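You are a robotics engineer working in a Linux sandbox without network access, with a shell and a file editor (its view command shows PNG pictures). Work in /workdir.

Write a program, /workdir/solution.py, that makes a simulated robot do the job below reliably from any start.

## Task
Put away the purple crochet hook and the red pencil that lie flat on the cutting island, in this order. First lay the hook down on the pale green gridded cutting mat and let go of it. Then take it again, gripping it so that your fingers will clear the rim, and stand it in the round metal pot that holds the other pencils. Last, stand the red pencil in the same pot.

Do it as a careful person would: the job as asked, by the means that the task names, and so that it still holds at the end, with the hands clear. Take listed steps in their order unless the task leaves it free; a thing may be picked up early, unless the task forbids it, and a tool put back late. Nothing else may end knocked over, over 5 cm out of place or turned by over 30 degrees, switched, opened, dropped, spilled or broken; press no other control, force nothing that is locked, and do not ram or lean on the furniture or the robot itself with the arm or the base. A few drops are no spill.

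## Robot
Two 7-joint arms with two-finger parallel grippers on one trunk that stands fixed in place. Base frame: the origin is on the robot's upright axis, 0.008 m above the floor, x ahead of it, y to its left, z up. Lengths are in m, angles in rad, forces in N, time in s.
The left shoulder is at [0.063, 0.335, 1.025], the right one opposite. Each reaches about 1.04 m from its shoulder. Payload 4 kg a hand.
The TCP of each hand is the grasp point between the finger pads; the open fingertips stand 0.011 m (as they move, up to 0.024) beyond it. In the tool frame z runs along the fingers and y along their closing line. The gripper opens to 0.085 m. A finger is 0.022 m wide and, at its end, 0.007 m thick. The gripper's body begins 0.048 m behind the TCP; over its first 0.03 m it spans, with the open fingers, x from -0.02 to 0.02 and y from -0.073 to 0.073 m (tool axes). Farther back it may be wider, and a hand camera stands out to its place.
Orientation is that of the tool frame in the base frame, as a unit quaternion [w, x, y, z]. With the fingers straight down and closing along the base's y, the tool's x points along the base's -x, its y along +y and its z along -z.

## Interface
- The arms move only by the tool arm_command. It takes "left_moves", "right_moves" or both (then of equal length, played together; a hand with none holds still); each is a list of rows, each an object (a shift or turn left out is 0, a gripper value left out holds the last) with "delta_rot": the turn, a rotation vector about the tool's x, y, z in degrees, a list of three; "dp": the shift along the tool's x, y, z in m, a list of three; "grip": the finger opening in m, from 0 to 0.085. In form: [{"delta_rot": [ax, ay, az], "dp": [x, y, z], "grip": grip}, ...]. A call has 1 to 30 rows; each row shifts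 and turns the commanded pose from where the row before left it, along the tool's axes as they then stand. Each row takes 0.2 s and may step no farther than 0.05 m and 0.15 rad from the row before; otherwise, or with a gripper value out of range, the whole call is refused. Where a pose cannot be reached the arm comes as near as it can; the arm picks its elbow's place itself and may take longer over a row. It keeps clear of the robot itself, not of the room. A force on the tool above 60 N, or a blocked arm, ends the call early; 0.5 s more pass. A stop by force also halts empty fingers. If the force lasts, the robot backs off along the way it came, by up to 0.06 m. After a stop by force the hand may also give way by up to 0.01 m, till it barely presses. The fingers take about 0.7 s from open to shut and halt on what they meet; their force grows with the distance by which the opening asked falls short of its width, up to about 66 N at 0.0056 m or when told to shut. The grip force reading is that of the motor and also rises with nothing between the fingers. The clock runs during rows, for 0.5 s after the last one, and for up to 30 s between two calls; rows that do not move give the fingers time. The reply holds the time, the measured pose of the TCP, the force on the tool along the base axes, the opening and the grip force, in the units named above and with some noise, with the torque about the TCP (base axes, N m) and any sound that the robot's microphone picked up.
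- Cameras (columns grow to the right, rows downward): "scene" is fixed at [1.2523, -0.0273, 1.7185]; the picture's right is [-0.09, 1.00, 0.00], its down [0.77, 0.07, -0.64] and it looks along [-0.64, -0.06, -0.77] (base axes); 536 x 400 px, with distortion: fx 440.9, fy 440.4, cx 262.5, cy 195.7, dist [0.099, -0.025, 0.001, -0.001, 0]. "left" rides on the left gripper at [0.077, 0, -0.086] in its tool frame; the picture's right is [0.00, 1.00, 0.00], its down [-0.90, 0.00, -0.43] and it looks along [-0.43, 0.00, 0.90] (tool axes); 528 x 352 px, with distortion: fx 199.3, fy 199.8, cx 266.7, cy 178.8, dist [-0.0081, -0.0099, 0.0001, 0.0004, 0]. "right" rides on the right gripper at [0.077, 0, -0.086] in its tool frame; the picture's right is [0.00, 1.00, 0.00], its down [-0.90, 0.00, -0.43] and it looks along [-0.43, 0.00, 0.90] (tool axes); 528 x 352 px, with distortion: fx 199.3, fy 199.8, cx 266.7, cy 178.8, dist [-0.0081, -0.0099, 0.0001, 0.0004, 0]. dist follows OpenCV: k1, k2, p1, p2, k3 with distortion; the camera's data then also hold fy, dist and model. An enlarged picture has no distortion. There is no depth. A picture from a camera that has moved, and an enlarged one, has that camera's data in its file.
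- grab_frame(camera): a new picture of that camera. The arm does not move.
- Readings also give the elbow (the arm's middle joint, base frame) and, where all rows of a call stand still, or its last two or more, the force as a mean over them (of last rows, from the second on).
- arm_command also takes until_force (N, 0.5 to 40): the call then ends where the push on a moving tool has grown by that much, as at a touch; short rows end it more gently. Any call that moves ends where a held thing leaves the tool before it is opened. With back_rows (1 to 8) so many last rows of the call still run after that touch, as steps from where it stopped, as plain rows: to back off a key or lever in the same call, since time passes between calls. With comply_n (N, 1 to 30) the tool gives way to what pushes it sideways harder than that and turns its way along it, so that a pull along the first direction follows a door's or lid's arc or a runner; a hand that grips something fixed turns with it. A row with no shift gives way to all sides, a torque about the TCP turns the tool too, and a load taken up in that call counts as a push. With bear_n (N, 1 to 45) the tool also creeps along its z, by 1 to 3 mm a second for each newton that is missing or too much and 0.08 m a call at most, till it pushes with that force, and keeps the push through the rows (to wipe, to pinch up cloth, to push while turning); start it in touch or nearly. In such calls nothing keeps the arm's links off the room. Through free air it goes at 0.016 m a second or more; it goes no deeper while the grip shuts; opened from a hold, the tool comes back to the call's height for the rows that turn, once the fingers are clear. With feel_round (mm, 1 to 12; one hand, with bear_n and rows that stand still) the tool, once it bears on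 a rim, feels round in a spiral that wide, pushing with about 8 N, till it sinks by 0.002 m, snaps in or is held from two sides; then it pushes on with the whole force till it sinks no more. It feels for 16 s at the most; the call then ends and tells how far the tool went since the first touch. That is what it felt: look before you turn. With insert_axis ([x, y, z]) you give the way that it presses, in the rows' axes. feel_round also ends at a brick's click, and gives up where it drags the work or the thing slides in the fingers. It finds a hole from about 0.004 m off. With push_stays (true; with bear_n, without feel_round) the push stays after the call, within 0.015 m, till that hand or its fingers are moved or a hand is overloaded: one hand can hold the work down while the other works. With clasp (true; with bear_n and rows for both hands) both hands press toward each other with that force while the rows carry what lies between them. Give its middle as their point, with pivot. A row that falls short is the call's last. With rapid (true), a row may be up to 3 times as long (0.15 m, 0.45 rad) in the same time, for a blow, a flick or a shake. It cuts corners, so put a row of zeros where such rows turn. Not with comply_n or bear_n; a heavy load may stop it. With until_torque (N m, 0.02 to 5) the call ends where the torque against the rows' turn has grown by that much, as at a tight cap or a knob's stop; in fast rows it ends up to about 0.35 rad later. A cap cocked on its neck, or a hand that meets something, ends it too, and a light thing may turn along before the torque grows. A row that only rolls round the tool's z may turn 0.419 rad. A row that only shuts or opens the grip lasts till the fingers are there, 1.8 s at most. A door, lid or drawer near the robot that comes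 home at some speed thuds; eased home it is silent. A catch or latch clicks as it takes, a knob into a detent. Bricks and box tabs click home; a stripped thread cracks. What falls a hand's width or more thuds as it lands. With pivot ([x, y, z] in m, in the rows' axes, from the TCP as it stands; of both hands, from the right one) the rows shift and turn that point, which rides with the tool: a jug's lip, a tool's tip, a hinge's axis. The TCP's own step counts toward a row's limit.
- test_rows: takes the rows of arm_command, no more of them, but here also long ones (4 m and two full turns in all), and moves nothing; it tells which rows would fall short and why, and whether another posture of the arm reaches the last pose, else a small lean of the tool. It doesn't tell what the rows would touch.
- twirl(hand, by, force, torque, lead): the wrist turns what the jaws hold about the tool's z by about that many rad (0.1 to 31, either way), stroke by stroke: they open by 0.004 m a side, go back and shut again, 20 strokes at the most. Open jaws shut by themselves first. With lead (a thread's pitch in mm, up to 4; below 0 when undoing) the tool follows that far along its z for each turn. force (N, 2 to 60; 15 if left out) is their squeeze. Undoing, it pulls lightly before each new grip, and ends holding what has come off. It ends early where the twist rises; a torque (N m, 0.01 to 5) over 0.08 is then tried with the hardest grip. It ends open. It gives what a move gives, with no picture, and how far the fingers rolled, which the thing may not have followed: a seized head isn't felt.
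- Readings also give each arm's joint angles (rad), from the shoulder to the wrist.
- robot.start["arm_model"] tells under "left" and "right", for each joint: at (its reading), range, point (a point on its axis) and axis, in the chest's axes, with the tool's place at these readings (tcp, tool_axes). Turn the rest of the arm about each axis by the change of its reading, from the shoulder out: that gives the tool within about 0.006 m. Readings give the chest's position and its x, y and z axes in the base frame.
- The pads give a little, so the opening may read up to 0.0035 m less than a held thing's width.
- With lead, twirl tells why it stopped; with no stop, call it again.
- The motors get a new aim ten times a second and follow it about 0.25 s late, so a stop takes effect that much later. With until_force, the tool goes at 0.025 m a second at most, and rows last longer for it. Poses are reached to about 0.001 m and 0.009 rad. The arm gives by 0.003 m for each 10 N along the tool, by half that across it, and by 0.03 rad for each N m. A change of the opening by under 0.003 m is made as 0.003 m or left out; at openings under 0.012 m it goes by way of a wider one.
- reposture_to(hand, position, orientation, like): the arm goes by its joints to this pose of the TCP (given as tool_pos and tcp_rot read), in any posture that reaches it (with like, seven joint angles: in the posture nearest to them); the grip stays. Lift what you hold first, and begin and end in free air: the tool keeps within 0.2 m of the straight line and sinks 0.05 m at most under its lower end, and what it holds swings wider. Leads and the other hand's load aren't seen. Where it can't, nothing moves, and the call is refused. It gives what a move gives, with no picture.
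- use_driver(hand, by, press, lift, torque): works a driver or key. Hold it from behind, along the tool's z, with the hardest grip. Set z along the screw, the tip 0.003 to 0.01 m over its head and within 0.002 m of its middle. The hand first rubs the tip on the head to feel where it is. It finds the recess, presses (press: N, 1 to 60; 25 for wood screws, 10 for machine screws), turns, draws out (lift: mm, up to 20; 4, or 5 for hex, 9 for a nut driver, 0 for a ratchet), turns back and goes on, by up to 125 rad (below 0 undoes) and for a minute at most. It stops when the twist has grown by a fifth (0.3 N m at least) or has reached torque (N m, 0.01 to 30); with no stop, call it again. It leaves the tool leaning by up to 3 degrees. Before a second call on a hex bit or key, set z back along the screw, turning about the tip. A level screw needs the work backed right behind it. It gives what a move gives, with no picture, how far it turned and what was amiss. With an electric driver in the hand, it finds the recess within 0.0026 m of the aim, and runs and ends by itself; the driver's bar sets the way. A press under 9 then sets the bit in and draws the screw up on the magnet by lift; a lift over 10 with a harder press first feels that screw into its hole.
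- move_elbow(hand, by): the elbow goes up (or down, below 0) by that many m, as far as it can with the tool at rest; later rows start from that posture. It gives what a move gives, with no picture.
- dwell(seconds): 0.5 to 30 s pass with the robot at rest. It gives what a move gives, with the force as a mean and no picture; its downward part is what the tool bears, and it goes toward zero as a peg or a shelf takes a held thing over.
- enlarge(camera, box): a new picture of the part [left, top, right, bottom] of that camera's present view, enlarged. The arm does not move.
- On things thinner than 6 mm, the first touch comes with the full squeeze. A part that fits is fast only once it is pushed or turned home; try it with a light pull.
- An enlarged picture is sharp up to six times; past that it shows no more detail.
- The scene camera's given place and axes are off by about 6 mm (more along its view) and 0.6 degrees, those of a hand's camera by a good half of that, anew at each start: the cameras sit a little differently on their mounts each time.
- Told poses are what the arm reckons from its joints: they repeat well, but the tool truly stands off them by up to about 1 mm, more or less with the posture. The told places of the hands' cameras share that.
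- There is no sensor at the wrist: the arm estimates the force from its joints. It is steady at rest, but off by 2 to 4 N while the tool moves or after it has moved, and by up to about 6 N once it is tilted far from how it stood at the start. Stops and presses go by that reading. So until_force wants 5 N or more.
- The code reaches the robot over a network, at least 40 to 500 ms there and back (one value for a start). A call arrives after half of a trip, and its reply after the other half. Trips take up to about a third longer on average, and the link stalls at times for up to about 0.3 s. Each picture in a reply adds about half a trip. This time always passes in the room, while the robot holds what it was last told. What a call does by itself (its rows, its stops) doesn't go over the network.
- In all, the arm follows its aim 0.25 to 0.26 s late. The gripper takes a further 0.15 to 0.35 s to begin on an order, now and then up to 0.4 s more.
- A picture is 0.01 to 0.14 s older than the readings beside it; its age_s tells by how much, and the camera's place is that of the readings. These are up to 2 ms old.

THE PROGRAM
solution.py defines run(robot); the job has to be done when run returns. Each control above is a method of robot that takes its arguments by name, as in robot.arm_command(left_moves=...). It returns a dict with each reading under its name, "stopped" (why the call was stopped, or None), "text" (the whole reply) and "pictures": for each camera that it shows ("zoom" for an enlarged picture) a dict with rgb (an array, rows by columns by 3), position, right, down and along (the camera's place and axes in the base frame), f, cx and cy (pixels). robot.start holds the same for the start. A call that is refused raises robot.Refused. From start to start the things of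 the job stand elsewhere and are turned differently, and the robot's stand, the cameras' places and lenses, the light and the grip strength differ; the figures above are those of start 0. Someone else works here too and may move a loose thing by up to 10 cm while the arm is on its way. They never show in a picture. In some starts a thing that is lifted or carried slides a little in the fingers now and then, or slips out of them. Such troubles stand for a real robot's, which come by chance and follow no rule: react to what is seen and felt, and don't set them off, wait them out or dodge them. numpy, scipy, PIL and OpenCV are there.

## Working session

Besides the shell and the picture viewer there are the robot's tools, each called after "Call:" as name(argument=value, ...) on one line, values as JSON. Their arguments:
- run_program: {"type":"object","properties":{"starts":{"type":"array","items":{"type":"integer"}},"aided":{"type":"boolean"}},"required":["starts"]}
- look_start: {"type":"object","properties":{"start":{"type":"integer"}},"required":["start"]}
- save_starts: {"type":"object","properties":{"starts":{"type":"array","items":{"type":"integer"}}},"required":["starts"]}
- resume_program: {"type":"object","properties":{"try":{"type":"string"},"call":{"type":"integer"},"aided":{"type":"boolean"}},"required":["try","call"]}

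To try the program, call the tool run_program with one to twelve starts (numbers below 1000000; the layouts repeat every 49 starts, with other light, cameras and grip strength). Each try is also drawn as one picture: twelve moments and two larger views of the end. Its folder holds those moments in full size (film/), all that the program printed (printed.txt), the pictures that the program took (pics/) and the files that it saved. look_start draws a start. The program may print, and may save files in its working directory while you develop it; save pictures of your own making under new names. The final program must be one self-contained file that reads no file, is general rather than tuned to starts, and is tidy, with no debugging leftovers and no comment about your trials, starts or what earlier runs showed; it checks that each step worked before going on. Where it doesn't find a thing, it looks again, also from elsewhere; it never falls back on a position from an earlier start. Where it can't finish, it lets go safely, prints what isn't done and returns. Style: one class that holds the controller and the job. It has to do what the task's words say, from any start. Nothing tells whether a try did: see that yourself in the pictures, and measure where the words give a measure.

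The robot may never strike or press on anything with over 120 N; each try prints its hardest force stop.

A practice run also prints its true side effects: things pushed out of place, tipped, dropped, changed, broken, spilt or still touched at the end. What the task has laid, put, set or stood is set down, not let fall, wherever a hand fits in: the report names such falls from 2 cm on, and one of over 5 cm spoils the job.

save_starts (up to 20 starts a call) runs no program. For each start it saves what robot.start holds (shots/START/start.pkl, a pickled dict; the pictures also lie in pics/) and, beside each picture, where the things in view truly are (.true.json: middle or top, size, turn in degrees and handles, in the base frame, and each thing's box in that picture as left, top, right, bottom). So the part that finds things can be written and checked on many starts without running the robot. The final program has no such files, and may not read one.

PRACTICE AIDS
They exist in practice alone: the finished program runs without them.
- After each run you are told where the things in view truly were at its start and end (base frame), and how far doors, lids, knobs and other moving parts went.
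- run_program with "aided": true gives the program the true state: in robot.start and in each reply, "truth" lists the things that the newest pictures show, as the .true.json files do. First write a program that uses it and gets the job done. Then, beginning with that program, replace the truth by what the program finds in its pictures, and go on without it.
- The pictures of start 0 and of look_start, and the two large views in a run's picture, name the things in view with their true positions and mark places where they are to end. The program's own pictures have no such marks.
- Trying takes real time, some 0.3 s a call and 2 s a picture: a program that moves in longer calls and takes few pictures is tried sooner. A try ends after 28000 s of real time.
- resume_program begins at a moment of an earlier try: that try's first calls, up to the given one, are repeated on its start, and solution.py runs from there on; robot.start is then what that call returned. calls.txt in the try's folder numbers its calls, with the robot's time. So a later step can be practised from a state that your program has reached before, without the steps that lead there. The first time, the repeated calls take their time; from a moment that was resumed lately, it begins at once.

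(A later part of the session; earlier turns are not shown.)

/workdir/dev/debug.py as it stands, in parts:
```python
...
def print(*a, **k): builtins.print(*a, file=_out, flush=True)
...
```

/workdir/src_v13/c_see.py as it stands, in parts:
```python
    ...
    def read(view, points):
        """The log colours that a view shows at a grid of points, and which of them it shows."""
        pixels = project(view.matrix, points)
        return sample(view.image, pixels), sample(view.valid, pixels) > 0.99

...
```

```bash
cd /workdir && grep -n "def " src/c_see.py; sed -n '/def measure_hold/,/^    def [a-l]/p' src/c_see.py; ls dev; ls runs | sed 's/_start.*//' | uniq -c | tail -30 | tr '\n' ' '
```

```text
4:    def snap(self, camera, box):
9:    def view(self, camera, picture, stance):
33:    def look_at(self, camera, points):
47:    def block(centre, half, bottom, top):
53:    def level_grid(corner, shape, step, height):
58:    def read(view, points):
64:    def tint(image):
68:    def calibrate(self, hand, shots):
96:    def stereo(cls, views, heights, shrink):
98:        def small(image):
101:        def plane(matrix, height):
104:        def mismatch(difference):
139:    def agreed(clouds, within):
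148:    def cells(points):
153:    def map_heights(self, views):
170:    def map_surfaces(self, views, flat):
209:    def map_free_top(self, plain):
224:    def tidy_relief(self, mosaic):
239:    def rim_scores(self, views, corner, shape, step):
258:    def find_pot(self, views, near=None):
269:    def find_pencils(self, views):
292:    def find_shafts(self, views):
311:    def find_standing(self, name, views):
333:    def likeness(name, tint):
340:    def fit_rod(self, name, view, line):
382:    def streaks(self, name, view, near):
399:    def without_pot(self, view):
407:    def find_rod(self, name, views, near=None):
432:    def lift_line(self, rod, line, sights, eyes):
448:    def measure_hold(self):
480:    def eye(view):
483:    def ground(self, point):
    def measure_hold(self):
        """The grasp of a rod held by its tip, turned in the fingers as far as the hand's camera
        shows its butt to have swung and veered; or None."""
        grasp, (tcp, axes) = self.taken, self.frame(self.taken.hand)
        swings, veers = np.arange(0.66, -0.24, -0.004), np.linspace(-0.21, 0.21, 61)
        butts = np.array([rod_in_hand(grasp._replace(pitch=grasp.pitch + swing))[0] for swing in swings])
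        fan = np.cross(butts - CAMERA, grasp.point - CAMERA)
        fan *= grasp.reach / fan[np.argmin(np.abs(swings)), 1]
        strip = tcp + (butts[:, None] + veers[:, None] * fan[:, None]) @ axes.T
        image, valid = self.read(self.look_at(grasp.hand, strip.reshape(-1, 3)), strip)
        swings, fan, image = (part[valid[:, np.abs(veers) < 0.15].all(1)] for part in (swings, fan, image))
        if not np.any(swings > 0.5):
            return None
        image = cv2.blur(image, (3, 3))
        colours = np.median(image[swings > 0.5][:, np.abs(veers) < 0.1], 0)
        vivid = self.likeness(grasp.name, self.tint(colours))
        self.debug = vivid.max()
        if vivid.max() < 0.35:
            return None
        apart = image[:, :, None] - colours[vivid > 0.6 * vivid.max()]
        like = np.clip(1.5 - np.min(4 * norm(self.tint(apart)) + np.abs(apart.mean(3)), 2), 0, 1)
        clear = 1 - np.minimum(like[:, :6].mean(1), like[:, -6:].mean(1))
        scores = np.cumsum((like - 0.5) * clear[:, None], 0) * (np.abs(veers) < 0.1)
        best = np.argmax(scores.max(1) - 20 * np.abs(swings))
        self.debug = np.degrees(swings[best]), scores[best].max() / (best + 1)
        self.debug_like = like, image, best, valid
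        if scores[best].max() <= 0.28 * best or swings[best] > 0.45:
            return None
        veer = veers[scores[best] > 0.5 * scores[best].max()].mean() * fan[best, 1] / grasp.reach
        return grasp._replace(pitch=grasp.pitch + swings[best], veer=veer)

    @staticmethod
    def eye(view):
arm.py
base.py
calls.py
clear.py
cloud1.pkl
cloud11.pkl
cloud14.pkl
cloud16.pkl
cloud17.pkl
cloud18.pkl
cloud19.pkl
cloud2.pkl
cloud21.pkl
cloud22.pkl
cloud27.pkl
cloud7.pkl
common.py
data.py
debug.py
entry_ev.py
evsum.py
exp.sh
exp_pen.py
exp_rel.py
exp_show.py
flip.py
h1.pkl
h11.pkl
h14.pkl
h16.pkl
h17.pkl
h18.pkl
h19.pkl
h2.pkl
h21.pkl
h22.pkl
h27.pkl
h7.pkl
hold.py
hold_ev.py
holds.pkl
lint.py
m1.pkl
m11.pkl
m14.pkl
m16.pkl
m17.pkl
m18.pkl
m19.pkl
m2.pkl
m21.pkl
m22.pkl
m27.pkl
m7.pkl
matpics.py
matpics2.py
mk_holds.py
mk_states.py
mont.py
off.py
own.py
peek.py
pencils.py
pens.py
pics.py
post.py
post2.py
potmove.py
rel.py
relief.py
replay.py
rim.py
route_ev.py
scn.py
skid.py
skid2.py
skid3.py
skid4.py
slips.py
states.pkl
stemstat.py
sub.py
sum.sh
swivel.py
t1.py
t10.py
t11.py
t2.py
t20.py
t21.py
t22.py
t23.py
t24.py
t25.py
t26.py
t27.py
t28.py
t29.py
t3.py
t30.py
t31.py
t32.py
t33.py
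t34.py
t35.py
t36.py
t37.py
t38.py
t39.py
t4.py
t40.py
t5.py
t6.py
t7.py
t8.py
t9.py
trace.py
track.py
     12 036       1 037       1 038       1 039       1 040       1 041      12 042      12 043       1 044      12 045      10 046       9 047      12 048       1 049       1 050       1 051       1 052       4 053       1 054       6 055      12 056      12 057       1 058       1 059      12 060      12 061      12 062      12 063       1 064      12 065 
```

```bash
cd /workdir && cat > dev/probe.py <<'E'
import numpy as np
from scipy.spatial.transform import Rotation
np.set_printoptions(precision=4, suppress=True)
def show(r):
    R = Rotation.from_quat(np.roll(r['right_tcp_rot'], -1)).as_matrix(); p = np.array(r['right_tool_pos'])
    print('t', r['clock'], 'tcp', p, 'z', R[:, 2], 'w', r['right_grip_width'], 'f', r['right_grip_force'])
    for t in r.get('truth', []):
        if t['name'] == 'pencil' and 'centre' in t and abs(t['size'][2] - 0.16) < 0.001:
            print('   ', t['centre'], 'tool', (np.array(t['centre']) - p) @ R, t.get('tilt'), t.get('foot_top_z'))
        if t['name'] == 'pencil pot': print('   pot', t['centre'])
def run(robot):
    show(robot.start)
    show(robot.grab_frame(camera='right'))
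    show(robot.grab_frame(camera='scene'))
    show(robot.enlarge(camera='right', box=[200, 140, 330, 270]))
    for i in range(3):
        robot.dwell(seconds=2)
        show(robot.grab_frame(camera='right'))
E
cp dev/probe.py solution.py
```

```text
(no output)
```

Call:
resume_program(try="065_start283764", call=172, aided=true)

```text
start 283764: the program crashed; ended at 330 s after 1 calls; force stops 0; side effects: pencil is still touched; picture: runs/066_start283764/film.png
truly, at the start (base frame, m): crochet hook middle [0.607, 0.002, 0.944], turned 70.0 degrees; cutting mat top [0.906, 0.0, 0.941], turned -95.0 degrees; pencil middle [0.516, -0.092, 0.942], turned -94.0 degrees; pencil middle [0.448, -0.065, 1.029], turned -95.0 degrees; pencil middle [0.447, 0.004, 1.022], turned -95.0 degrees; pencil middle [0.424, -0.018, 1.026], turned -95.0 degrees; pencil middle [0.483, 0.003, 1.034], turned -95.0 degrees; pencil middle [0.47, -0.066, 1.025], turned -96.0 degrees; pencil middle [0.5, -0.025, 1.03], turned -95.0 degrees; pencil pot middle [0.461, -0.03, 0.999], turned -95.0 degrees; thread catcher middle [0.331, -0.141, 0.81], turned -95.0 degrees; pattern portfolio middle [0.575, 0.271, 0.983], turned -93.0 degrees; pattern portfolio middle [0.574, 0.263, 0.975], turned -81.0 degrees; pattern portfolio middle [0.572, 0.264, 0.964], turned -91.0 degrees; pin box middle [0.566, -0.2, 0.951], turned -95.0 degrees; pattern portfolio middle [0.576, 0.253, 0.945], turned -88.0 degrees
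truly, at the end (base frame, m): crochet hook middle [0.434, -0.045, 1.014], turned 121.0 degrees; cutting mat top [0.906, 0.0, 0.941], turned -95.0 degrees; pencil middle [0.459, -0.036, 1.241], turned -99.0 degrees; pencil middle [0.448, -0.065, 1.029], turned -95.0 degrees; pencil middle [0.47, -0.066, 1.025], turned -96.0 degrees; pencil middle [0.5, -0.025, 1.03], turned -95.0 degrees; pencil middle [0.483, 0.003, 1.034], turned -95.0 degrees; pencil middle [0.424, -0.018, 1.026], turned -95.0 degrees; pencil middle [0.447, 0.004, 1.022], turned -95.0 degrees; pencil pot middle [0.461, -0.03, 0.999], turned -95.0 degrees; pin box middle [0.566, -0.2, 0.951], turned -95.0 degrees; pattern portfolio middle [0.575, 0.271, 0.983], turned -93.0 degrees; pattern portfolio middle [0.574, 0.263, 0.975], turned -81.0 degrees; pattern portfolio middle [0.572, 0.264, 0.964], turned -91.0 degrees; thread catcher middle [0.331, -0.141, 0.81], turned -95.0 degrees; pattern portfolio middle [0.583, 0.268, 0.954], turned -80.0 degrees
truly, parts that move: near island drawer slides from 0 (shut) to 312 (open) mm: 0 at the start, 0 to 0 on the way, 0 at the end
t 329.6 tcp [ 0.4605 -0.0753  1.3046] z [-0.1033  0.6939 -0.7126] w 0.0088 f 44.9
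    [0.459, -0.036, 1.241] tool [0.0173 0.0003 0.0727] 19 [1.164, 1.318]
    [0.447, 0.004, 1.022] tool [0.1353 0.0393 0.2578] 8 [0.942, 1.102]
   pot [0.461, -0.03, 0.999]
Traceback (most recent call last):
  File "solution.py", line 13, in run
    show(robot.grab_frame(camera='right'))
    ~~~~^^^^^^^^^^^^^^^^^^^^^^^^^^^^^^^^^^
  File "solution.py", line 5, in show
    R = Rotation.from_quat(np.roll(r['right_tcp_rot'], -1)).as_matrix(); p = np.array(r['right_tool_pos'])
                                   ~^^^^^^^^^^^^^^^^^
KeyError: 'right_tcp_rot'
```

```bash
cd /workdir && cp final_v4.py solution.py; cat runs/057_start316/dbg.txt | cut -c1-220; cat dev/slips.py
```

```text
[19 22] find_pot [ 0.704  -0.216   0.9244] [0.55 0.31] [-1.  -1.   0.4]
[19 22] find_rod hook [ 0.8    -0.0499  0.9299 -0.4466  0.    ] [8.   8.   0.99 0.42] err al 0.5 ac 0.8 z -0.1 an 0.4
[19 22] find_rod pencil [ 0.8446 -0.1608  0.9284 -2.39    0.    ] [3.   3.   0.69 0.09] err al 0.3 ac -1.0 z 0.4 an 0.1
[20 22] find_pot [ 0.707  -0.206   0.9244] [0.51 0.26] [2.  9.  0.4]
[32 60] find_pot [ 0.705  -0.216   0.9244] [0.55 0.37] [ 0.  -1.   0.4]
[32 60] find_pencils 6
[32 60] find_shafts 6
[32 60] choose_grasp hook left reach 0.014 turn 0 pitch 30 roll 0 skew 0 [ 1.7 52.4]
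[40 79] confirm hook [ 0.8008 -0.0505  0.9299 -0.4481  0.    ] [0.99 0.41] err al 1.5 ac 0.6 z -0.1 an 0.3
[42 84] touch True [ 0.811 -0.056  0.95  -0.454  0.532 -0.   ] F[-1.3, -3.4, -2.5] over -1.5
[42 84] feel_top [-0.1]
[49 94] check_hold hook w0.0120 centre err al -2.2 ac 3.7 y -0.0
[51 99] touch True [0.692 0.248 0.955 0.13  0.537 0.003] F[0.7, -0.3, -2.1] over 0.6
[55 103] confirm hook [0.6801 0.2464 0.9324 0.1317 0.    ] [0.99 0.19] err al 1.5 ac -0.2 z -0.6 an 0.5
[55 103] choose_grasp hook left reach 0.030 turn 0 pitch 0 roll 0 skew 0 [ 0.1 43.4]
[58 110] confirm hook [0.6792 0.2461 0.9324 0.131  0.    ] [0.99 0.36] err al 0.5 ac -0.4 z -0.6 an 0.5
[60 116] touch True [0.709 0.25  0.951 0.132 0.002 0.002] F[1.2, -0.3, -0.8] over -1.1
[60 116] feel_top [-0.1 -0.3]
[63 120] plan_entry hook cost inf
[65 126] check_hold hook w0.0120 centre err al -0.6 ac -0.1 y 0.5
[67 131] touch True [ 0.791  0.3    0.954 -2.172 -0.001 -0.353] F[-0.3, 0.3, -2.5] over 3.0
[71 135] confirm hook [ 0.8151  0.3196  0.9323 -2.1535  0.    ] [0.74 0.57] err al 1.2 ac 0.6 z -0.7 an -0.4
[71 135] choose_grasp hook right reach 0.135 turn 180 pitch 40 roll 0 skew 0 [ 0.1 27.4]
[77 155] confirm hook [ 0.8164  0.3211  0.9323 -2.1484  0.    ] [0.99 0.21] err al -0.8 ac 1.3 z -0.7 an -0.1
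[79 160] touch True [0.738 0.202 0.953 0.988 0.697 0.002] F[2.0, -1.3, 1.6] over -0.3
[79 160] feel_top [-0.1 -0.3  0.5]
[83 166] plan_entry hook cost 28.8
[88 179] find_pot [ 0.707  -0.206   0.9239] [0.51 0.26] [ 2.   9.  -0.1]
[89 179] measure_hold hook True [-1.83  0.5 ] true swing -0.3
[89 179] check_hold hook w0.0061 centre err al -0.5 ac 0.3 y 1.9
[93 194] touch False [ 0.694 -0.272  1.067 -1.746 -1.07   0.013] F[5.2, -0.2, 0.8] dz 4.2
[96 201] find_pot [ 0.707  -0.206   0.9239] [0.49 0.26] [ 2.   9.  -0.1]
[107 218] find_pot [ 0.705  -0.216   0.9239] [0.54 0.38] [ 0.  -1.  -0.1]
[107 218] find_standing hook 1.00
[107 218] find_pencils 6
[107 218] find_shafts 7
   FINAL hook [-10. -30.  16.] span 0.144 105
[107 218] choose_grasp pencil right reach 0.014 turn 180 pitch 40 roll -8 skew 10 [ 81.3 127.9]
[112 231] confirm pencil [ 0.8459 -0.1615  0.9279 -2.3878  0.    ] [0.61 0.  ] err al -0.2 ac 0.6 z -0.1 an 0.2
[114 236] touch True [ 0.834 -0.178  0.952  0.925  0.702 -0.138] F[3.3, -1.9, 1.6] over 1.6
[114 236] feel_top [-0.1 -0.3  0.5 -0.1]
[116 238] MOVED red [0.787, -0.216, 0.928] -47.0 -> [0.795, -0.224, 0.929] -37.0 90 /pick
[118 241] plan_entry pencil cost inf
[120 246] check_hold pencil w0.0077 centre err al 2.1 ac -0.9 y -0.6
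[122 251] touch True [ 0.847 -0.125  0.952 -0.143  0.701  0.168] F[-0.9, -3.0, 1.6] over 2.2
[126 255] confirm pencil [ 0.8672 -0.1312  0.9279  3.0012  0.    ] [0.61 0.  ] err al -1.3 ac 1.8 z -0.1 an -0.0
[126 255] choose_grasp pencil left reach 0.040 turn 180 pitch 50 roll 4 skew 0 [  4.3 112.7]
[134 277] confirm pencil [ 0.8688 -0.1306  0.9279  2.9907  0.    ] [0.65 0.07] err al -2.8 ac 0.2 z -0.1 an -0.6
[136 282] touch True [ 0.818 -0.122  0.949 -0.142  0.875  0.068] F[0.4, -3.4, -2.7] over 0.6
[136 282] feel_top [-0.1 -0.3  0.5 -0.1  0.2]
[139 286] plan_entry pencil cost inf
[141 290] check_hold pencil w0.0088 centre err al 0.9 ac -10.0 y 0.2
[143 295] touch True [ 0.817  0.28   0.955  0.461  0.878 -0.004] F[0.0, -1.7, -3.3] over 2.8
[148 300] confirm pencil [ 0.8645  0.3008  0.9309 -2.6915  0.    ] [0.63 0.11] err al -1.7 ac -0.3 z -0.1 an -0.2
[148 300] choose_grasp pencil right reach 0.141 turn 180 pitch 40 roll 0 skew 0 [  0.8 103.2]
[153 318] confirm pencil [ 0.8669  0.3015  0.9309 -2.6821  0.    ] [1.   0.18] err al -4.2 ac 0.9 z -0.1 an 0.3
[155 324] touch True [0.735 0.236 0.953 0.462 0.703 0.006] F[2.5, -3.4, 1.6] over -0.2
[155 324] feel_top [-0.1 -0.3  0.5 -0.1  0.2  0.7]
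[159 329] plan_entry pencil cost 104.7
[162 339] !! /stand/travel: stopped in row 8 (right hand): the held thing left the tool; the commanded pose is now the measured one (np.float64(0.996551724137931), np.float32(0.1775169))
stopped in row 8 (right hand): the held thing left the tool; the commanded pose is now the measured one
[175 359] find_rod pencil [ 0.6009  0.0057  0.9754 -0.1092  0.0001] [4.   4.   0.99 0.83] err al -0.7 ac 0.9 z -0.6 an 0.7
[175 359] choose_grasp pencil left reach 0.110 turn 0 pitch 20 roll 0 skew 0 [  1.6 120.4]
[181 376] confirm pencil [ 0.601   0.0067  0.9754 -0.1284  0.0001] [0.81 1.31] err al -0.7 ac 0.4 z -0.6 an -0.4
[183 380] touch True [ 0.712 -0.008  0.998 -0.128  0.35  -0.   ] F[0.3, -3.2, -0.4] over -0.4
[183 380] feel_top [-0.1 -0.3  0.5 -0.1  0.2  0.7]
[187 385] plan_entry pencil cost inf
[189 391] check_hold pencil w0.0077 centre err al 0.4 ac -0.7 y -0.1
[191 396] touch True [ 0.751  0.241  0.955 -2.085  0.341 -0.354] F[0.4, 0.6, -0.3] over 1.8
[195 400] !! /lay/confirm: the pencil is not where it was expected (array([ 0.813 ,  0.3356,  0.9311, -2.0744,  0.    ]), np.float64(0.27586206896551724), np.float32(0.47331482))
the pencil is not where it was expected
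[206 416] find_rod pencil [ 0.8129  0.3344  0.9311 -2.0724  0.    ] [4.   4.   0.98 0.2 ] err al -0.9 ac 1.1 z 0.1 an 0.3
[206 416] choose_grasp pencil right reach 0.141 turn 180 pitch 40 roll 0 skew -5 [  2.5 103.1]
[214 438] confirm pencil [ 0.8125  0.3369  0.9311 -2.0662  0.    ] [0.99 0.15] err al -2.9 ac 0.1 z 0.1 an 0.6
[216 444] touch True [0.742 0.207 0.953 0.99  0.707 0.001] F[3.3, -1.4, 0.9] over -0.9
[216 444] feel_top [-0.1 -0.3  0.5 -0.1  0.2  0.7  0.2]
[219 448] plan_entry pencil cost 104.9
[225 462] find_pot [ 0.707  -0.206   0.9242] [0.49 0.25] [2.  9.  0.2]
[226 462] measure_hold pencil True [14.21  0.5 ] true swing 16.1
[226 462] check_hold pencil w0.0077 centre err al 5.9 ac -15.9 y 0.5
[226 462] !! /stand: the pencil has turned in the fingers (np.float64(14.209353319244396), np.float64(0.5))
the pencil has turned in the fingers
[226 462] plan_entry pencil cost 112.2
[229 469] !! /stand/travel: stopped in row 19 (right hand): the held thing left the tool; the commanded pose is now the measured one (np.float64(14.209353319244396), np.float64(0.5))
stopped in row 19 (right hand): the held thing left the tool; the commanded pose is now the measured one
[241 486] find_rod pencil [ 0.7006 -0.1621  0.9282  1.0526  0.    ] [4.   4.   0.98 0.27] err al -1.3 ac -1.0 z 0.2 an 0.3
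[241 486] choose_grasp pencil right reach 0.110 turn 0 pitch 20 roll 4 skew -10 [ 79.3 163.1]
[246 498] confirm pencil [ 0.7012 -0.1653  0.9282  1.0672  0.    ] [0.89 0.94] err al -3.8 ac -1.9 z 0.2 an 1.1
[248 503] touch True [ 0.753 -0.066  0.952  0.89   0.353  0.069] F[2.3, -2.4, 0.9] over 0.6
[248 503] feel_top [-0.1 -0.3  0.5 -0.1  0.2  0.7  0.2  0.4]
[250 506] MOVED red [0.74, -0.091, 0.928] 150.0 -> [0.736, -0.088, 0.929] 141.0 90 /pick
[252 508] plan_entry pencil cost inf
[254 512] check_hold pencil w0.0077 centre err al 2.5 ac 1.2 y -0.8
[257 518] touch True [ 0.804 -0.109  0.953  0.059  0.352  0.171] F[2.1, -1.7, 0.8] over 2.2
[261 522] confirm pencil [ 0.6926 -0.1203  0.9282  0.0653  0.    ] [1.   1.07] err al -2.6 ac -0.9 z 0.2 an -0.3
[261 522] choose_grasp pencil left reach 0.110 turn 0 pitch 40 roll 4 skew -5 [  7.8 129.7]
[267 542] confirm pencil [ 0.694  -0.1188  0.9282  0.063   0.    ] [0.66 0.75] err al -1.1 ac 0.4 z 0.2 an -0.4
[269 547] touch True [ 0.797 -0.11   0.951 -0.022  0.697  0.066] F[0.8, -2.2, -4.5] over 0.1
[269 547] feel_top [-0.1 -0.3  0.5 -0.1  0.2  0.7  0.2  0.4 -0. ]
[272 552] plan_entry pencil cost inf
[274 556] !! /lay/travel: stopped in row 16 (left hand): the held thing left the tool; the commanded pose is now the measured one (np.float64(0.6586206896551724), np.float32(0.75025475))
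stopped in row 16 (left hand): the held thing left the tool; the commanded pose is now the measured one
[287 570] find_rod pencil [0.7573 0.1553 0.9312 0.3396 0.    ] [4.   4.   0.98 0.23] err al 0.3 ac -1.2 z -0.8 an -0.5
[287 570] choose_grasp pencil left reach 0.141 turn 0 pitch 30 roll 4 skew 0 [  5.9 121.2]
[291 581] confirm pencil [0.7544 0.156  0.9312 0.3387 0.    ] [0.5  0.29] err al -2.2 ac 0.4 z -0.8 an -0.6
[293 586] touch True [0.885 0.203 0.954 0.338 0.525 0.067] F[0.2, -2.3, -2.6] over -0.0
[293 586] feel_top [-0.1 -0.3  0.5 -0.1  0.2  0.7  0.2  0.4 -0.  -0.1]
[295 589] MOVED fabric square [0.926, 0.185, 0.928] None -> [0.927, 0.18, 0.928] None None /pick
[296 591] plan_entry pencil cost inf
[298 598] check_hold pencil w0.0080 centre err al 3.0 ac -0.1 y 0.6
[300 602] touch True [ 0.73   0.223  0.955 -2.233  0.52  -0.345] F[-0.2, -1.3, 1.7] over 1.9
[304 606] !! /lay/confirm: the pencil is not where it was expected None
the pencil is not where it was expected
[316 622] find_rod pencil [ 0.8206  0.3259  0.9311 -2.2252  0.    ] [4.   4.   0.98 0.21] err al -1.4 ac 1.3 z 0.1 an -0.5
[316 622] choose_grasp pencil right reach 0.141 turn 180 pitch 40 roll 0 skew 0 [  0.  103.1]
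[322 639] confirm pencil [ 0.8205  0.3278  0.9311 -2.2229  0.    ] [0.99 0.24] err al -2.9 ac 0.2 z 0.1 an -0.4
[324 644] touch True [0.73  0.209 0.953 0.922 0.704 0.001] F[2.4, -1.0, 2.6] over -0.8
[324 644] feel_top [-0.1 -0.3  0.5 -0.1  0.2  0.7  0.2  0.4 -0.  -0.1  0.3]
[327 649] plan_entry pencil cost 104.9
[333 663] find_pot [ 0.707  -0.206   0.9242] [0.49 0.25] [2.  9.  0.2]
[334 663] measure_hold pencil True [-3.67  0.5 ] true swing -1.9
[334 663] check_hold pencil w0.0088 centre err al 1.2 ac 2.0 y 0.6
[334 663] !! /stand: the pencil has turned in the fingers (np.float64(-3.666929888837304), np.float64(0.5))
the pencil has turned in the fingers
[334 663] plan_entry pencil cost 94.1
[338 667] find_pot [ 0.707  -0.206   0.9242] [0.49 0.25] [2.  9.  0.2]
[339 667] measure_hold pencil True [-3.9  0.5] true swing -2.4
[339 667] check_hold pencil w0.0088 centre err al 1.9 ac -1.3 y 0.8
[342 683] touch True [ 0.72  -0.216  1.076 -2.792 -0.768  0.044] F[1.9, -1.8, 4.4] dz -0.6
[348 695] find_pot [ 0.707  -0.206   0.9242] [0.47 0.25] [2.  9.  0.2]
[361 716] find_pot [ 0.705  -0.216   0.9242] [0.51 0.37] [ 0.  -1.   0.2]
[361 716] find_standing hook 1.00
[361 716] find_standing pencil 0.97
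[361 716] find_pencils 7
[361 716] find_shafts 8
   FINAL hook [-10. -30.  16.] span 0.144 105
   FINAL pencil [31. 13. 23.] span 0.158 15
END 721.9 364 standing {'hook', 'pencil'} cpu 97.479511242
import pickle,numpy as np,sys,os
for d in sys.argv[1:]:
    if not os.path.exists(d+'/log.pkl') or os.path.getsize(d+'/log.pkl')<1000: continue
    try: start,log,keep=pickle.load(open(d+'/log.pkl','rb'))
    except Exception: continue
    pot=None; t0=0; white=None; o=[]
    def rod(r,name):
        c=[t for t in r.get('truth',[]) if t['name']==name and (name!='pencil' or abs(t['size'][2]-.16)<.001 and (t['tilt']>20 or np.linalg.norm((t['centre']-pot))>.06))]
        return np.array(c[0]['centre']) if c else None
    w0=0.08
    for i,(n,k,r,tag) in enumerate(log):
        for t in r.get('truth',[]):
            if t['name']=='pencil pot' and 'centre' in t: pot=np.array(t['centre'])
        if 'clock' not in r or pot is None: continue
        if tag=='/pick/touch': h=min(('left','right'),key=lambda h:r[h+'_tool_pos'][2]); armed=True
        if tag=='/pick' and 'h' in dir() and armed and .003<r[h+'_grip_width']<.0135:
            t0=r['clock']; p0=np.array(r[h+'_tool_pos']); w=r[h+'_grip_width']; name='pencil' if .007<w<.01 else 'crochet hook'; armed=False
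        if 'left the tool' in (r.get('stopped') or ''):
            p=np.array(r[h+'_tool_pos']); e=[rod(l[2],name) for l in log[i:i+14]]; e=[x for x in e if x is not None]
            print(d[5:],i+1,tag,name[0],'t+%.1f'%(r['clock']-t0),'moved %.2f h %.2f'%(np.linalg.norm((p-p0)[:2]),p[2]-p0[2]),'tcp-pot',(p-pot)[:2].round(2),'landed-tcp',(e[-1]-p)[:2].round(2) if e else None, 'z%.3f'%(e[-1][2]-pot[2]+.06) if e else '')
```

```bash
cd /workdir && for d in runs/0[3-6]*; do n=$(grep -c -E "left the tool|slipped" $d/printed.txt $d/dbg.txt 2>/dev/null | cut -d: -f2 | sort -n | tail -1); t=$(cat $d/printed.txt $d/dbg.txt 2>/dev/null | grep -E "^(stopped|the )" | sed -e 's/stopped in row \([0-9]*\) (\(.\).*left the tool.*/S\2\1/' -e 's/the \(.\).* has turned.*/T\1/' -e 's/the \(.\).* has slipped.*/X\1/' -e 's/^the .*/./' -e 's/^stopped.*/F/' | tr '\n' ' '); [ -n "$t" ] && echo "$(basename $d) $t"; done | grep -E " (S|T|X)" | column -c 200
```

```text
bash: column: command not found
```

```bash
cd /workdir && for d in runs/0[2-6]*; do t=$(cat $d/printed.txt $d/dbg.txt 2>/dev/null | grep -E "^(stopped|the )" | sed -e 's/stopped in row \([0-9]*\) (\(.\).*left the tool.*/S\2\1/' -e 's/the \(.\).* has turned.*/T\1/' -e 's/the \(.\).* has slipped.*/X\1/' -e 's/^the .*/./' -e 's/^stopped.*/F/' | tr '\n' ' '); [ -n "$t" ] && echo "$(basename $d | sed 's/start//') $t"; done | grep -E " (S|T|X)" | paste - - - | expand -t 45
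```

```text
021_29 . Sl6 Tp                              021_68 Sr1 .                                 021_71 Sr4 . . . . 
022_50 Sr17 Sr7                              022_55 Tp                                    022_56 . Sr20 Sr4 Tp 
022_59 Sl4                                   022_71 . Xh Sr4 Tp . . . . . . . . . .       026_120 Sl9 . Sr5 
026_61 Sr15 . Sr17 Sr23 . . . .              026_62 Sl4 Sl4 Sl6                           026_68 Sr4 Sl4 Sl4 . . 
026_71 Sr4                                   029_66 Sr16 Sl5 Tp                           029_69 Th 
029_78 . Sl4                                 030_101 Sl4 Xh                               030_106 Sr15 
030_109 Sl3 Sl3 Th                           030_98 Th . Sr11 .                           031_105 Sl4 
031_98 Sl4 Sr29 Tp                           032_111 . Sl4 Sl28                           032_114 Sr13 . Sr5 Sr21 
032_116 . Th                                 033_109 Sr22                                 033_119 Sl5 
033_124 . Sr4 Sl5 Sl5 Sl5 Sl21               033_125 Tp                                   033_158 Sl9 
033_169 Sr4 Sr4 .                            036_169 . . Sl9 Tp                           036_207 Sl3 Sl6 Sl4 Sl7 Sl7 Sl4 Sl4 
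036_267 Sl4 . . . Sr4                        042_109 Sl5                                  042_122 Sl4 Tp 
042_125 Sr4 Sr4                              042_161 Sl6                                  042_169 Sl8 Th Sl19 
042_218 . Sr8                                042_316 Sr4                                  042_69 Sl4 Th Sl8 
043_125 . Sl4 Sl16 Sr8 Sr4                   043_147 Tp                                   043_152 Sr26 
043_153 Xh . Th Sr4                          043_169 Sr5 Th                               045_152 Sr9 Sr11 . Sr19 
045_160 Sl7                                  045_163 Sr4 Sl6 Tp Tp                        046_32 Th Sr6 
046_33 . Sr1 Sr4 Sr4 Sr4 Sr20                046_35 . Sl24 Sr5 . Sl7 Sl29                 046_38 Sl4 Sl4 
046_39 Sr4 Sl1 Sl5                           047_44 . Sr4 Sr14 Sr14                       047_45 Sl9 Sl7 
047_46 . Sl20 Sl12                           047_47 Sl1 Th Sl19 Sr16                      047_48 Sr8 
048_204 . Tp                                 048_216 Sl4 Th                               048_220 Sr4 
048_221 . Sr11                               048_225 Sl29 Tp                              048_256 Sl1 Tp 
053_225 Sl4                                  055_152 . Sl6                                055_217 . Tp 
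056_125 . Sl5 Sr5                            056_152 Th                                   056_158 Tp 
056_225 Sl6 Sl24                             056_365 Sr4                                  057_169 Sl10 
057_218 Sr5                                  057_225 . Sl4 Sl23                           057_267 Sl12 
057_316 Sr8 . Tp Sr19 Sl16 . Tp              057_365 . Sr4                                060_169 Sr18 
060_463 Sl4 Sl6                              060_79 . . . . Tp                            060_80 Sl4 Th Sr1 
060_81 Sl4 Sl4                               060_82 Sr17                                  061_89 Tp 
061_90 Sl10 Tp Sl28                          061_92 Sr4                                   061_96 Sr7 Tp 
061_97 Th Sr22 Tp                            062_105593 Sl14 .                            062_234948 Sl5 
062_35583 . Sl5 Sl20                         062_424582 . . Tp Sl24                       062_480708 . Sl1 Sr5 
062_484827 Sl4                               062_533844 . Sl26 Sl23                       062_616284 Sl14 Sl15 Sr20 . Sr6 Tp 
063_297651 Sr15 . Sr25                       063_507985 Sl12 Sr10 Sl5                     063_823859 Sl4 Sr5 Sl4 Sr5 Th Sl4 Sr6 
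065_283764 Sl13 Sl5 Tp Sr3                   065_30022 Sl4 Sr10                           065_575247 Th Sr13 
065_92471 Sr4 Sl10 Sl15                                                                   
```

```bash
cd /workdir && python3 - <<'E'
import glob,re
n=0
for f in sorted(glob.glob('runs/*/dbg.txt')):
    L=open(f).read().splitlines(); n+=1
    cur=None; slip=None
    for l in L:
        m=re.search(r'choose_grasp (hook|pencil)',l)
        if m:
            if slip and m.group(1)!=cur: print(f,'fell in?',slip[:110])
            cur=m.group(1); slip=None
        if '!!' in l and ('left the tool' in l or 'slipped' in l): slip=l
        if l.startswith('END') and slip: print(f,'END',slip[:110],l)
print(n)
E
grep -h '!! .*left the tool' runs/*/dbg.txt | sed 's/.*!! \([^:]*\):.*/\1/' | sort | uniq -c; grep '!! /stand: stopped' runs/*/dbg.txt | cut -c1-150; sed -n '269,332p' src/c_see.py
```

```text
runs/009_start0/dbg.txt END [70 146] !! travel: stopped in row 7 (left hand): the held thing left the tool; the commanded pose is now the  END 145.7 70 standing set() cpu 37.768484202
runs/026_start61/dbg.txt END [204 349] !! /stand/travel: stopped in row 23 (right hand): the held thing left the tool; the commanded pose i END 582.3 388 standing {'hook'} cpu 174.34984729
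runs/033_start158/dbg.txt END [149 268] !! /stand: stopped in row 9 (left hand): the held thing left the tool; the commanded pose is now the END 312.1 190 standing {'hook', 'pencil'} cpu 46.987527597
runs/061_start90/dbg.txt END [186 365] !! /stand: stopped in row 28 (left hand): the held thing left the tool; the commanded pose is now th END 386.7 203 standing {'hook', 'pencil'} cpu 66.247656298
217
      2 /lay
     26 /lay/travel
     39 /pick
      3 /stand
      2 /stand/lay/travel
     45 /stand/travel
      1 travel
runs/031_start109/dbg.txt:[147 288] !! /stand: stopped in row 8 (left hand): the force on the tool changed by as much as was asked; the commanded pose
runs/033_start158/dbg.txt:[149 268] !! /stand: stopped in row 9 (left hand): the held thing left the tool; the commanded pose is now the measured one 
runs/060_start169/dbg.txt:[192 395] !! /stand: stopped in row 18 (right hand): the held thing left the tool; the commanded pose is now the measured on
runs/061_start90/dbg.txt:[186 365] !! /stand: stopped in row 28 (left hand): the held thing left the tool; the commanded pose is now the measured one 
    def find_pencils(self, views):
        """The feet and the tops of the pencils in the pot, found by their sharpened wooden ends."""
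        turns, radii = np.radians(np.arange(0, 360, 1.5)), np.arange(0.038, 0.068, 0.0015)
        heights = np.arange(POT_HEIGHT + 0.016, PENCIL_TOPS, 0.002)
        grid = self.pot + (way(turns)[:, None] * radii[:, None])[:, :, None] + heights[:, None] * UP
        blobs, colours = [], []
        for view in views:
            pixels = project(view.matrix, grid)
            millimetre = norm(pixels - np.roll(pixels, 1, 0)).mean() / (1000 * radii.mean() * turns[1])
            image = cv2.GaussianBlur(view.image, (0, 0), 0.5 * millimetre)
            over = image - np.median(image, (0, 1))
            warmth = over[..., 0] - over[..., 2]
            wood = np.clip(np.minimum.reduce([warmth / 0.3, (1.1 - warmth) / 0.3, over[..., 1] / 0.4]), 0, 1)
            blob = cv2.GaussianBlur(wood, (0, 0), 1.5 * millimetre) - cv2.GaussianBlur(wood, (0, 0), 7 * millimetre)
            pixels = pixels.reshape(len(turns), -1, 2)
            blobs.append(sample(blob, pixels))
            colours.append(sample(cv2.GaussianBlur(image, (0, 0), millimetre), pixels))
        scores = (np.mean(blobs, 0) - np.std(blobs, 0) - 0.5 * norm(np.std(colours, 0))).reshape(grid.shape[:3])
        peaks = scores == ndimage.maximum_filter(scores, (7, 15, 40), mode=("wrap", "nearest", "nearest"))
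        cones = grid[peaks & (scores > 0.1) & (heights > heights[0])]
        feet = self.pot + PENCIL_FEET * way(bearing(cones - self.pot))
        return list(zip(feet, feet + 1.16 * (cones - feet)))

    def find_shafts(self, views):
        """The feet and the rough tops of the pencils in the pot, found as lines unlike both their sides."""
        turns, skews = np.radians(np.arange(0, 360, 2))[:, None], np.radians(np.arange(-16, 17, 2))
        feet = self.pot + PENCIL_FEET * way(turns + 2 * skews)
        rises = self.pot + (POT_RADIUS - 0.0085) * way(turns - skews) + POT_HEIGHT * UP - feet
        points = feet[:, :, None] + np.linspace(0.2, 1.15, 16)[:, None] * rises[:, :, None]
        ridges, colours = [], []
        for view in views:
            across = np.cross(rises[:, :, None], points - self.eye(view))
            across /= norm(across)[..., None]
            view = view._replace(image=cv2.GaussianBlur(view.image, (0, 0), 1.5))
            left, *inner, right = (self.read(view, (points + aside * across).reshape(-1, 16, 3))[0]
                                   for aside in (-0.0075, -0.0015, 0.0015, 0.0075))
            ridges.append(np.sqrt(np.clip(dot(inner - left, inner - right).min(0), 0, 0.25)))
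            colours += inner
        scores = (np.mean(ridges, 0) - 0.3 * norm(np.std(colours, 0))).mean(-1).reshape(feet.shape[:2])
        found = (scores == ndimage.maximum_filter1d(scores.max(1), 13, mode="wrap")[:, None]) & (scores > 0.12)
        return list(zip(feet[found], (feet + 1.35 * rises)[found]))

    def find_standing(self, name, views):
        """The foot and the top of a rod that stands in the pot, upright or leaning on its rim; or None."""
        rod, steps = RODS[name], np.arange(-0.045, 0.046, 0.005)
        feet = np.array([(x, y, POT_FLOOR) for x, y in product(steps, steps) if np.hypot(x, y) < 0.047])
        rims = (POT_RADIUS - 0.003 - rod.width / 2) * way(np.radians(np.arange(0, 360, 3))) + POT_HEIGHT * UP
        upward = np.vstack([rims[:, None] - feet, np.tile(UP, (1, len(feet), 1))])
        upward /= norm(upward)[..., None]
        along = np.linspace(0.02, rod.length - 0.02, 16)
        points = self.pot + feet[:, None] + along[:, None] * upward[:, :, None]
        scores = []
        for view in views:
            tint = self.tint(cv2.GaussianBlur(view.image, (0, 0), 1.5))
            like = np.clip(self.likeness(name, tint - np.median(tint, (0, 1))) / 0.7, 0, 1)
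            seen = sample(like, project(view.matrix, points).reshape(len(upward), -1, 2)).reshape(points.shape[:3])
            scores.append([seen[..., along < rod.body].mean(-1), seen[..., rod.length - along < rod.body].mean(-1)])
        scores = np.mean(scores, 0).max(0)
        best = np.unravel_index(np.argmax(scores), scores.shape)
        self.debug = scores[best]
        foot = self.pot + feet[best[1]]
        return (foot, foot + rod.length * upward[best]) if scores[best] > 0.45 else None

    @staticmethod
```

```bash
cd /workdir && for r in 061_start90 033_start158 060_start169; do echo == $r; grep -n -B8 -A14 '!! /stand: stopped' runs/$r/dbg.txt | cut -c1-170 | grep -v -E "find_pot|find_pencils|find_shafts|feel_top"; done; python3 dev/slips.py runs/061_start90 runs/033_start158 runs/060_start169 runs/057_start316 runs/060_start80 runs/061_start97
```

```text
== 061_start90
62-[179 351] measure_hold pencil True [18.33  0.5 ] true swing 20.4
63-[179 351] check_hold pencil w0.0087 centre err al 8.8 ac -19.5 y -0.2
64-[179 351] !! /stand: the pencil has turned in the fingers (np.float64(18.33464944418633), np.float64(0.5))
65-the pencil has turned in the fingers
66-[179 351] plan_entry pencil cost 14.0
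68-[184 354] measure_hold pencil True [17.88  0.49] true swing 20.3
69-[184 354] check_hold pencil w0.0087 centre err al 4.9 ac -2.0 y 0.8
70:[186 365] !! /stand: stopped in row 28 (left hand): the held thing left the tool; the commanded pose is now the measured one (np.float64(17.87628320808167), np.float64
71-stopped in row 28 (left hand): the held thing left the tool; the commanded pose is now the measured one
74-[200 381] find_standing hook 1.00
75-[200 381] find_standing pencil 0.80
78-   FINAL hook [-16.  27.  16.] span 0.144 90
79-   FINAL pencil [14. 23. 19.] span 0.152 23
80-END 386.7 203 standing {'hook', 'pencil'} cpu 66.247656298
== 033_start158
47-[135 235] confirm pencil [1.0575 0.1936 0.9333 3.1299 0.    ] [0.98 0.2 ] err al -4.5 ac 0.5 z 0.3 an -0.7
48-[137 240] touch True [ 0.901  0.196  0.951 -0.01   1.049  0.001] F[0.4, 0.1, 3.2] over -1.0
50-[140 244] plan_entry pencil cost 26.7
52-[146 254] measure_hold pencil True [-0.   0.5] true swing -0.4
53-[146 254] check_hold pencil w0.0088 centre err al 5.4 ac 0.4 y 0.1
54-[148 263] MOVED pencil pot [0.487, -0.061, 0.986] -93.0 -> [0.531, -0.018, 0.986] -98.0 0 /stand
55:[149 268] !! /stand: stopped in row 9 (left hand): the held thing left the tool; the commanded pose is now the measured one (np.float64(-3.180554681463517e-14), np.flo
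56-stopped in row 9 (left hand): the held thing left the tool; the commanded pose is now the measured one
57-[150 269] MOVED red [0.51, -0.001, 1.001] -90.0 -> [0.517, -0.016, 1.014] 61.0 39 /recover
58-[150 269] MOVED red [0.517, -0.016, 1.014] 61.0 -> [0.51, -0.001, 1.001] -90.0 31 /recover
59-[151 269] MOVED red [0.51, -0.001, 1.001] -90.0 -> [0.517, -0.016, 1.014] 61.0 39 /inspect_pot/glimpse_pot
60-[151 269] MOVED red [0.517, -0.016, 1.014] 61.0 -> [0.51, -0.001, 1.001] -90.0 31 /inspect_pot/glimpse_pot
62-[152 269] MOVED red [0.51, -0.001, 1.001] -90.0 -> [0.517, -0.016, 1.014] 61.0 39 /inspect_pot/travel
63-[152 269] MOVED red [0.517, -0.016, 1.014] 61.0 -> [0.51, -0.001, 1.001] -90.0 31 /inspect_pot/travel
64-[153 276] MOVED red [0.51, -0.001, 1.001] -90.0 -> [0.517, -0.016, 1.014] 61.0 39 /inspect_pot/travel
65-[155 280] MOVED red [0.517, -0.016, 1.014] 61.0 -> [0.51, -0.001, 1.001] -90.0 31 /inspect_pot/travel
66-[156 281] MOVED red [0.51, -0.001, 1.001] -90.0 -> [0.517, -0.016, 1.014] 61.0 39 /inspect_pot
67-[156 281] MOVED red [0.517, -0.016, 1.014] 61.0 -> [0.51, -0.001, 1.001] -90.0 31 /inspect_pot
68-[157 281] MOVED red [0.51, -0.001, 1.001] -90.0 -> [0.517, -0.016, 1.014] 61.0 39 /inspect_pot
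69-[157 281] MOVED red [0.517, -0.016, 1.014] 61.0 -> [0.51, -0.001, 1.001] -90.0 31 /inspect_pot
== 060_start169
65-[171 345] choose_grasp pencil right reach 0.141 turn 180 pitch 40 roll 0 skew 0 [  0.9 102.1]
66-[177 364] confirm pencil [ 0.8681  0.3158  0.9325 -2.5727  0.    ] [0.98 0.28] err al -3.8 ac -0.8 z 1.5 an -0.4
67-[180 370] touch True [ 0.744  0.236  0.954  0.568  0.698 -0.001] F[0.8, -0.1, 1.7] over -1.3
69-[183 374] plan_entry pencil cost 103.7
71-[190 388] measure_hold pencil True [-0.   0.5] true swing 0.9
72-[190 388] check_hold pencil w0.0076 centre err al 4.4 ac -0.9 y 0.3
73:[192 395] !! /stand: stopped in row 18 (right hand): the held thing left the tool; the commanded pose is now the measured one (np.float64(-3.180554681463517e-14), np.f
74-stopped in row 18 (right hand): the held thing left the tool; the commanded pose is now the measured one
77-[207 415] find_standing hook 1.00
80-   FINAL hook [-10. -30.  16.] span 0.144 106
81-[217 424] find_rod pencil None (array([ 0.987, -0.152,  0.928]), np.float64(-3.2114058236695664), 90)
84-[229 433] find_standing hook 1.00
87-   FINAL hook [-10. -30.  16.] span 0.144 106
061_start90 71 /stand/travel c t+12.6 moved 0.31 h 0.32 tcp-pot [-0.05 -0.13] landed-tcp [0.07 0.04] z0.006
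061_start90 185 /stand p t+22.0 moved 0.28 h 0.21 tcp-pot [-0.05 -0.04] landed-tcp [0.06 0.06] z0.079
033_start158 148 /stand p t+20.5 moved 0.55 h 0.16 tcp-pot [-0.1  -0.07] landed-tcp [0.09 0.07] z0.088
060_start169 191 /stand p t+20.2 moved 0.46 h 0.27 tcp-pot [-0.02 -0.  ] landed-tcp [0.3  0.07] z0.004
057_start316 162 /stand/travel p t+12.3 moved 0.38 h 0.35 tcp-pot [-0.02  0.08] landed-tcp [-0.    0.14] z0.052
057_start316 229 /stand/travel p t+23.1 moved 0.33 h 0.26 tcp-pot [-0.05  0.1 ] landed-tcp [0.08 0.02] z0.004
060_start80 69 /pick c t+1.7 moved 0.00 h 0.04 tcp-pot [0.29 0.02] landed-tcp [-0.   -0.07] z0.009
060_start80 158 /stand/travel p t+3.4 moved 0.00 h 0.04 tcp-pot [ 0.3  -0.01] landed-tcp [0.01 0.07] z0.007
061_start97 104 /lay/travel p t+7.1 moved 0.12 h 0.07 tcp-pot [0.14 0.08] landed-tcp [ 0.04 -0.05] z0.004
```

```bash
cd /workdir && cat > dev/probe.py <<'E'
import numpy as np
from scipy.spatial.transform import Rotation
np.set_printoptions(precision=4, suppress=True)
last = {}
def show(r):
    last.update(r); r = last
    R = Rotation.from_quat(np.roll(r['right_tcp_rot'], -1)).as_matrix(); p = np.array(r['right_tool_pos'])
    o = ''
    for t in r.get('truth', []):
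        if t['name'] == 'pencil' and 'centre' in t and abs(t['size'][2] - 0.16) < 0.001 and t['centre'][2] > 1.04:
            o = (t['centre'], 'tool', (np.array(t['centre']) - p) @ R, t.get('tilt'), t.get('foot_top_z'))
    print('t', r['clock'], p, 'w', r['right_grip_width'], 'f', r['right_grip_force'], r.get('stopped'), *o)
def run(robot):
    show(robot.start)
    show(robot.enlarge(camera='right', box=[215, 190, 315, 290]))
    for i in range(2):
        show(robot.dwell(seconds=10))
    for i in range(6):
        s = 1 - 2 * (i % 2)
        show(robot.arm_command(right_moves=[{'dp': [0, 0.02 * s, 0], 'delta_rot': [0, 5 * s, 0]}] * 3))
E
cp dev/probe.py solution.py
```

```text
(no output)
```

Call:
resume_program(try="065_start283764", call=172, aided=true)

```text
start 283764: the program ran to its end; ended at 360 s after 9 calls; force stops 0; side effects: pencil is still touched; picture: runs/067_start283764/film.png
truly, at the start (base frame, m): crochet hook middle [0.607, 0.002, 0.944], turned 70.0 degrees; cutting mat top [0.906, 0.0, 0.941], turned -95.0 degrees; pencil middle [0.516, -0.092, 0.942], turned -94.0 degrees; pencil middle [0.448, -0.065, 1.029], turned -95.0 degrees; pencil middle [0.447, 0.004, 1.022], turned -95.0 degrees; pencil middle [0.424, -0.018, 1.026], turned -95.0 degrees; pencil middle [0.483, 0.003, 1.034], turned -95.0 degrees; pencil middle [0.47, -0.066, 1.025], turned -96.0 degrees; pencil middle [0.5, -0.025, 1.03], turned -95.0 degrees; pencil pot middle [0.461, -0.03, 0.999], turned -95.0 degrees; thread catcher middle [0.331, -0.141, 0.81], turned -95.0 degrees; pattern portfolio middle [0.575, 0.271, 0.983], turned -93.0 degrees; pattern portfolio middle [0.574, 0.263, 0.975], turned -81.0 degrees; pattern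 portfolio middle [0.572, 0.264, 0.964], turned -91.0 degrees; pin box middle [0.566, -0.2, 0.951], turned -95.0 degrees; pattern portfolio middle [0.576, 0.253, 0.945], turned -88.0 degrees
truly, at the end (base frame, m): crochet hook middle [0.434, -0.045, 1.014], turned 121.0 degrees; cutting mat top [0.906, 0.0, 0.941], turned -95.0 degrees; pencil pot top [0.461, -0.03, 0.943], turned -95.0 degrees; pencil middle [0.459, -0.037, 1.24], turned -106.0 degrees; pencil middle [0.448, -0.065, 1.029], turned -95.0 degrees; pencil middle [0.47, -0.066, 1.025], turned -96.0 degrees; pencil middle [0.5, -0.025, 1.03], turned -95.0 degrees; pencil middle [0.483, 0.003, 1.034], turned -95.0 degrees; pencil middle [0.424, -0.018, 1.026], turned -95.0 degrees; pencil middle [0.447, 0.004, 1.022], turned -95.0 degrees; pencil pot middle [0.461, -0.03, 0.999], turned -95.0 degrees; pin box middle [0.566, -0.2, 0.951], turned -95.0 degrees; pattern portfolio middle [0.575, 0.271, 0.983], turned -93.0 degrees; pattern portfolio middle [0.574, 0.263, 0.975], turned -81.0 degrees; pattern portfolio middle [0.572, 0.264, 0.964], turned -91.0 degrees; thread catcher middle [0.331, -0.141, 0.81], turned -95.0 degrees
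t 329.6 [ 0.4603 -0.0755  1.3047] w 0.0088 f 44.9 None [0.459, -0.036, 1.241] tool [0.0173 0.0001 0.0729] 19 [1.164, 1.318]
t 329.6 [ 0.4603 -0.0755  1.3047] w 0.0088 f 44.9 None [0.459, -0.036, 1.241] tool [0.0173 0.0001 0.0729] 19 [1.163, 1.318]
t 340.8 [ 0.4604 -0.0755  1.3047] w 0.0088 f 44.4 None [0.459, -0.036, 1.241] tool [0.0173 0.0002 0.0729] 19 [1.163, 1.318]
t 351.5 [ 0.4604 -0.0755  1.3047] w 0.0088 f 44.8 None [0.459, -0.036, 1.241] tool [0.0173 0.0002 0.0729] 19 [1.163, 1.318]
t 353.0 [ 0.4042 -0.095   1.2929] w 0.0088 f 44.3 None [0.411, -0.073, 1.221] tool [0.0188 0.0003 0.0731] 11 [1.142, 1.301]
t 354.4 [ 0.46   -0.0751  1.305 ] w 0.0088 f 44.9 None [0.46, -0.037, 1.24] tool [0.0195 0.0001 0.0728] 17 [1.163, 1.318]
t 355.7 [ 0.4042 -0.0954  1.2929] w 0.0088 f 44.9 None [0.411, -0.074, 1.221] tool [0.0192 0.0003 0.0728] 11 [1.142, 1.301]
t 357.1 [ 0.4602 -0.0755  1.3049] w 0.0088 f 44.7 None [0.46, -0.037, 1.24] tool [0.0192 0.0002 0.073 ] 18 [1.163, 1.318]
t 358.5 [ 0.4044 -0.0953  1.2937] w 0.0088 f 44.8 None [0.411, -0.074, 1.222] tool [0.019  0.0006 0.0726] 11 [1.143, 1.302]
t 359.8 [ 0.4594 -0.0754  1.305 ] w 0.0088 f 44.1 None [0.459, -0.037, 1.24] tool [ 0.0192 -0.0001  0.073 ] 17 [1.163, 1.318]
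```

```bash
cd /workdir && ls runs/067_start283764/pics | tail -5; python3 - <<'E'
s=open('dev/probe.py').read()
s=s[:s.index('def run')]+'''def run(robot):
    show(robot.start)
    for i in range(16):
        s = 1 - 2 * (i % 2)
        rot = [[0, 0, 3 * s], [3 * s, 0, 0], [0, 5 * s, 0], [3 * s, 0, 5 * s]][i // 2 % 4]
        show(robot.arm_command(right_moves=[{'dp': [0, 0.004 * s, 0], 'delta_rot': rot}] * 3))
'''
open('dev/probe.py','w').write(s); open('solution.py','w').write(s)
E
```

```text
204_zoom.json
204_zoom.png
205_zoom.json
205_zoom.png
```

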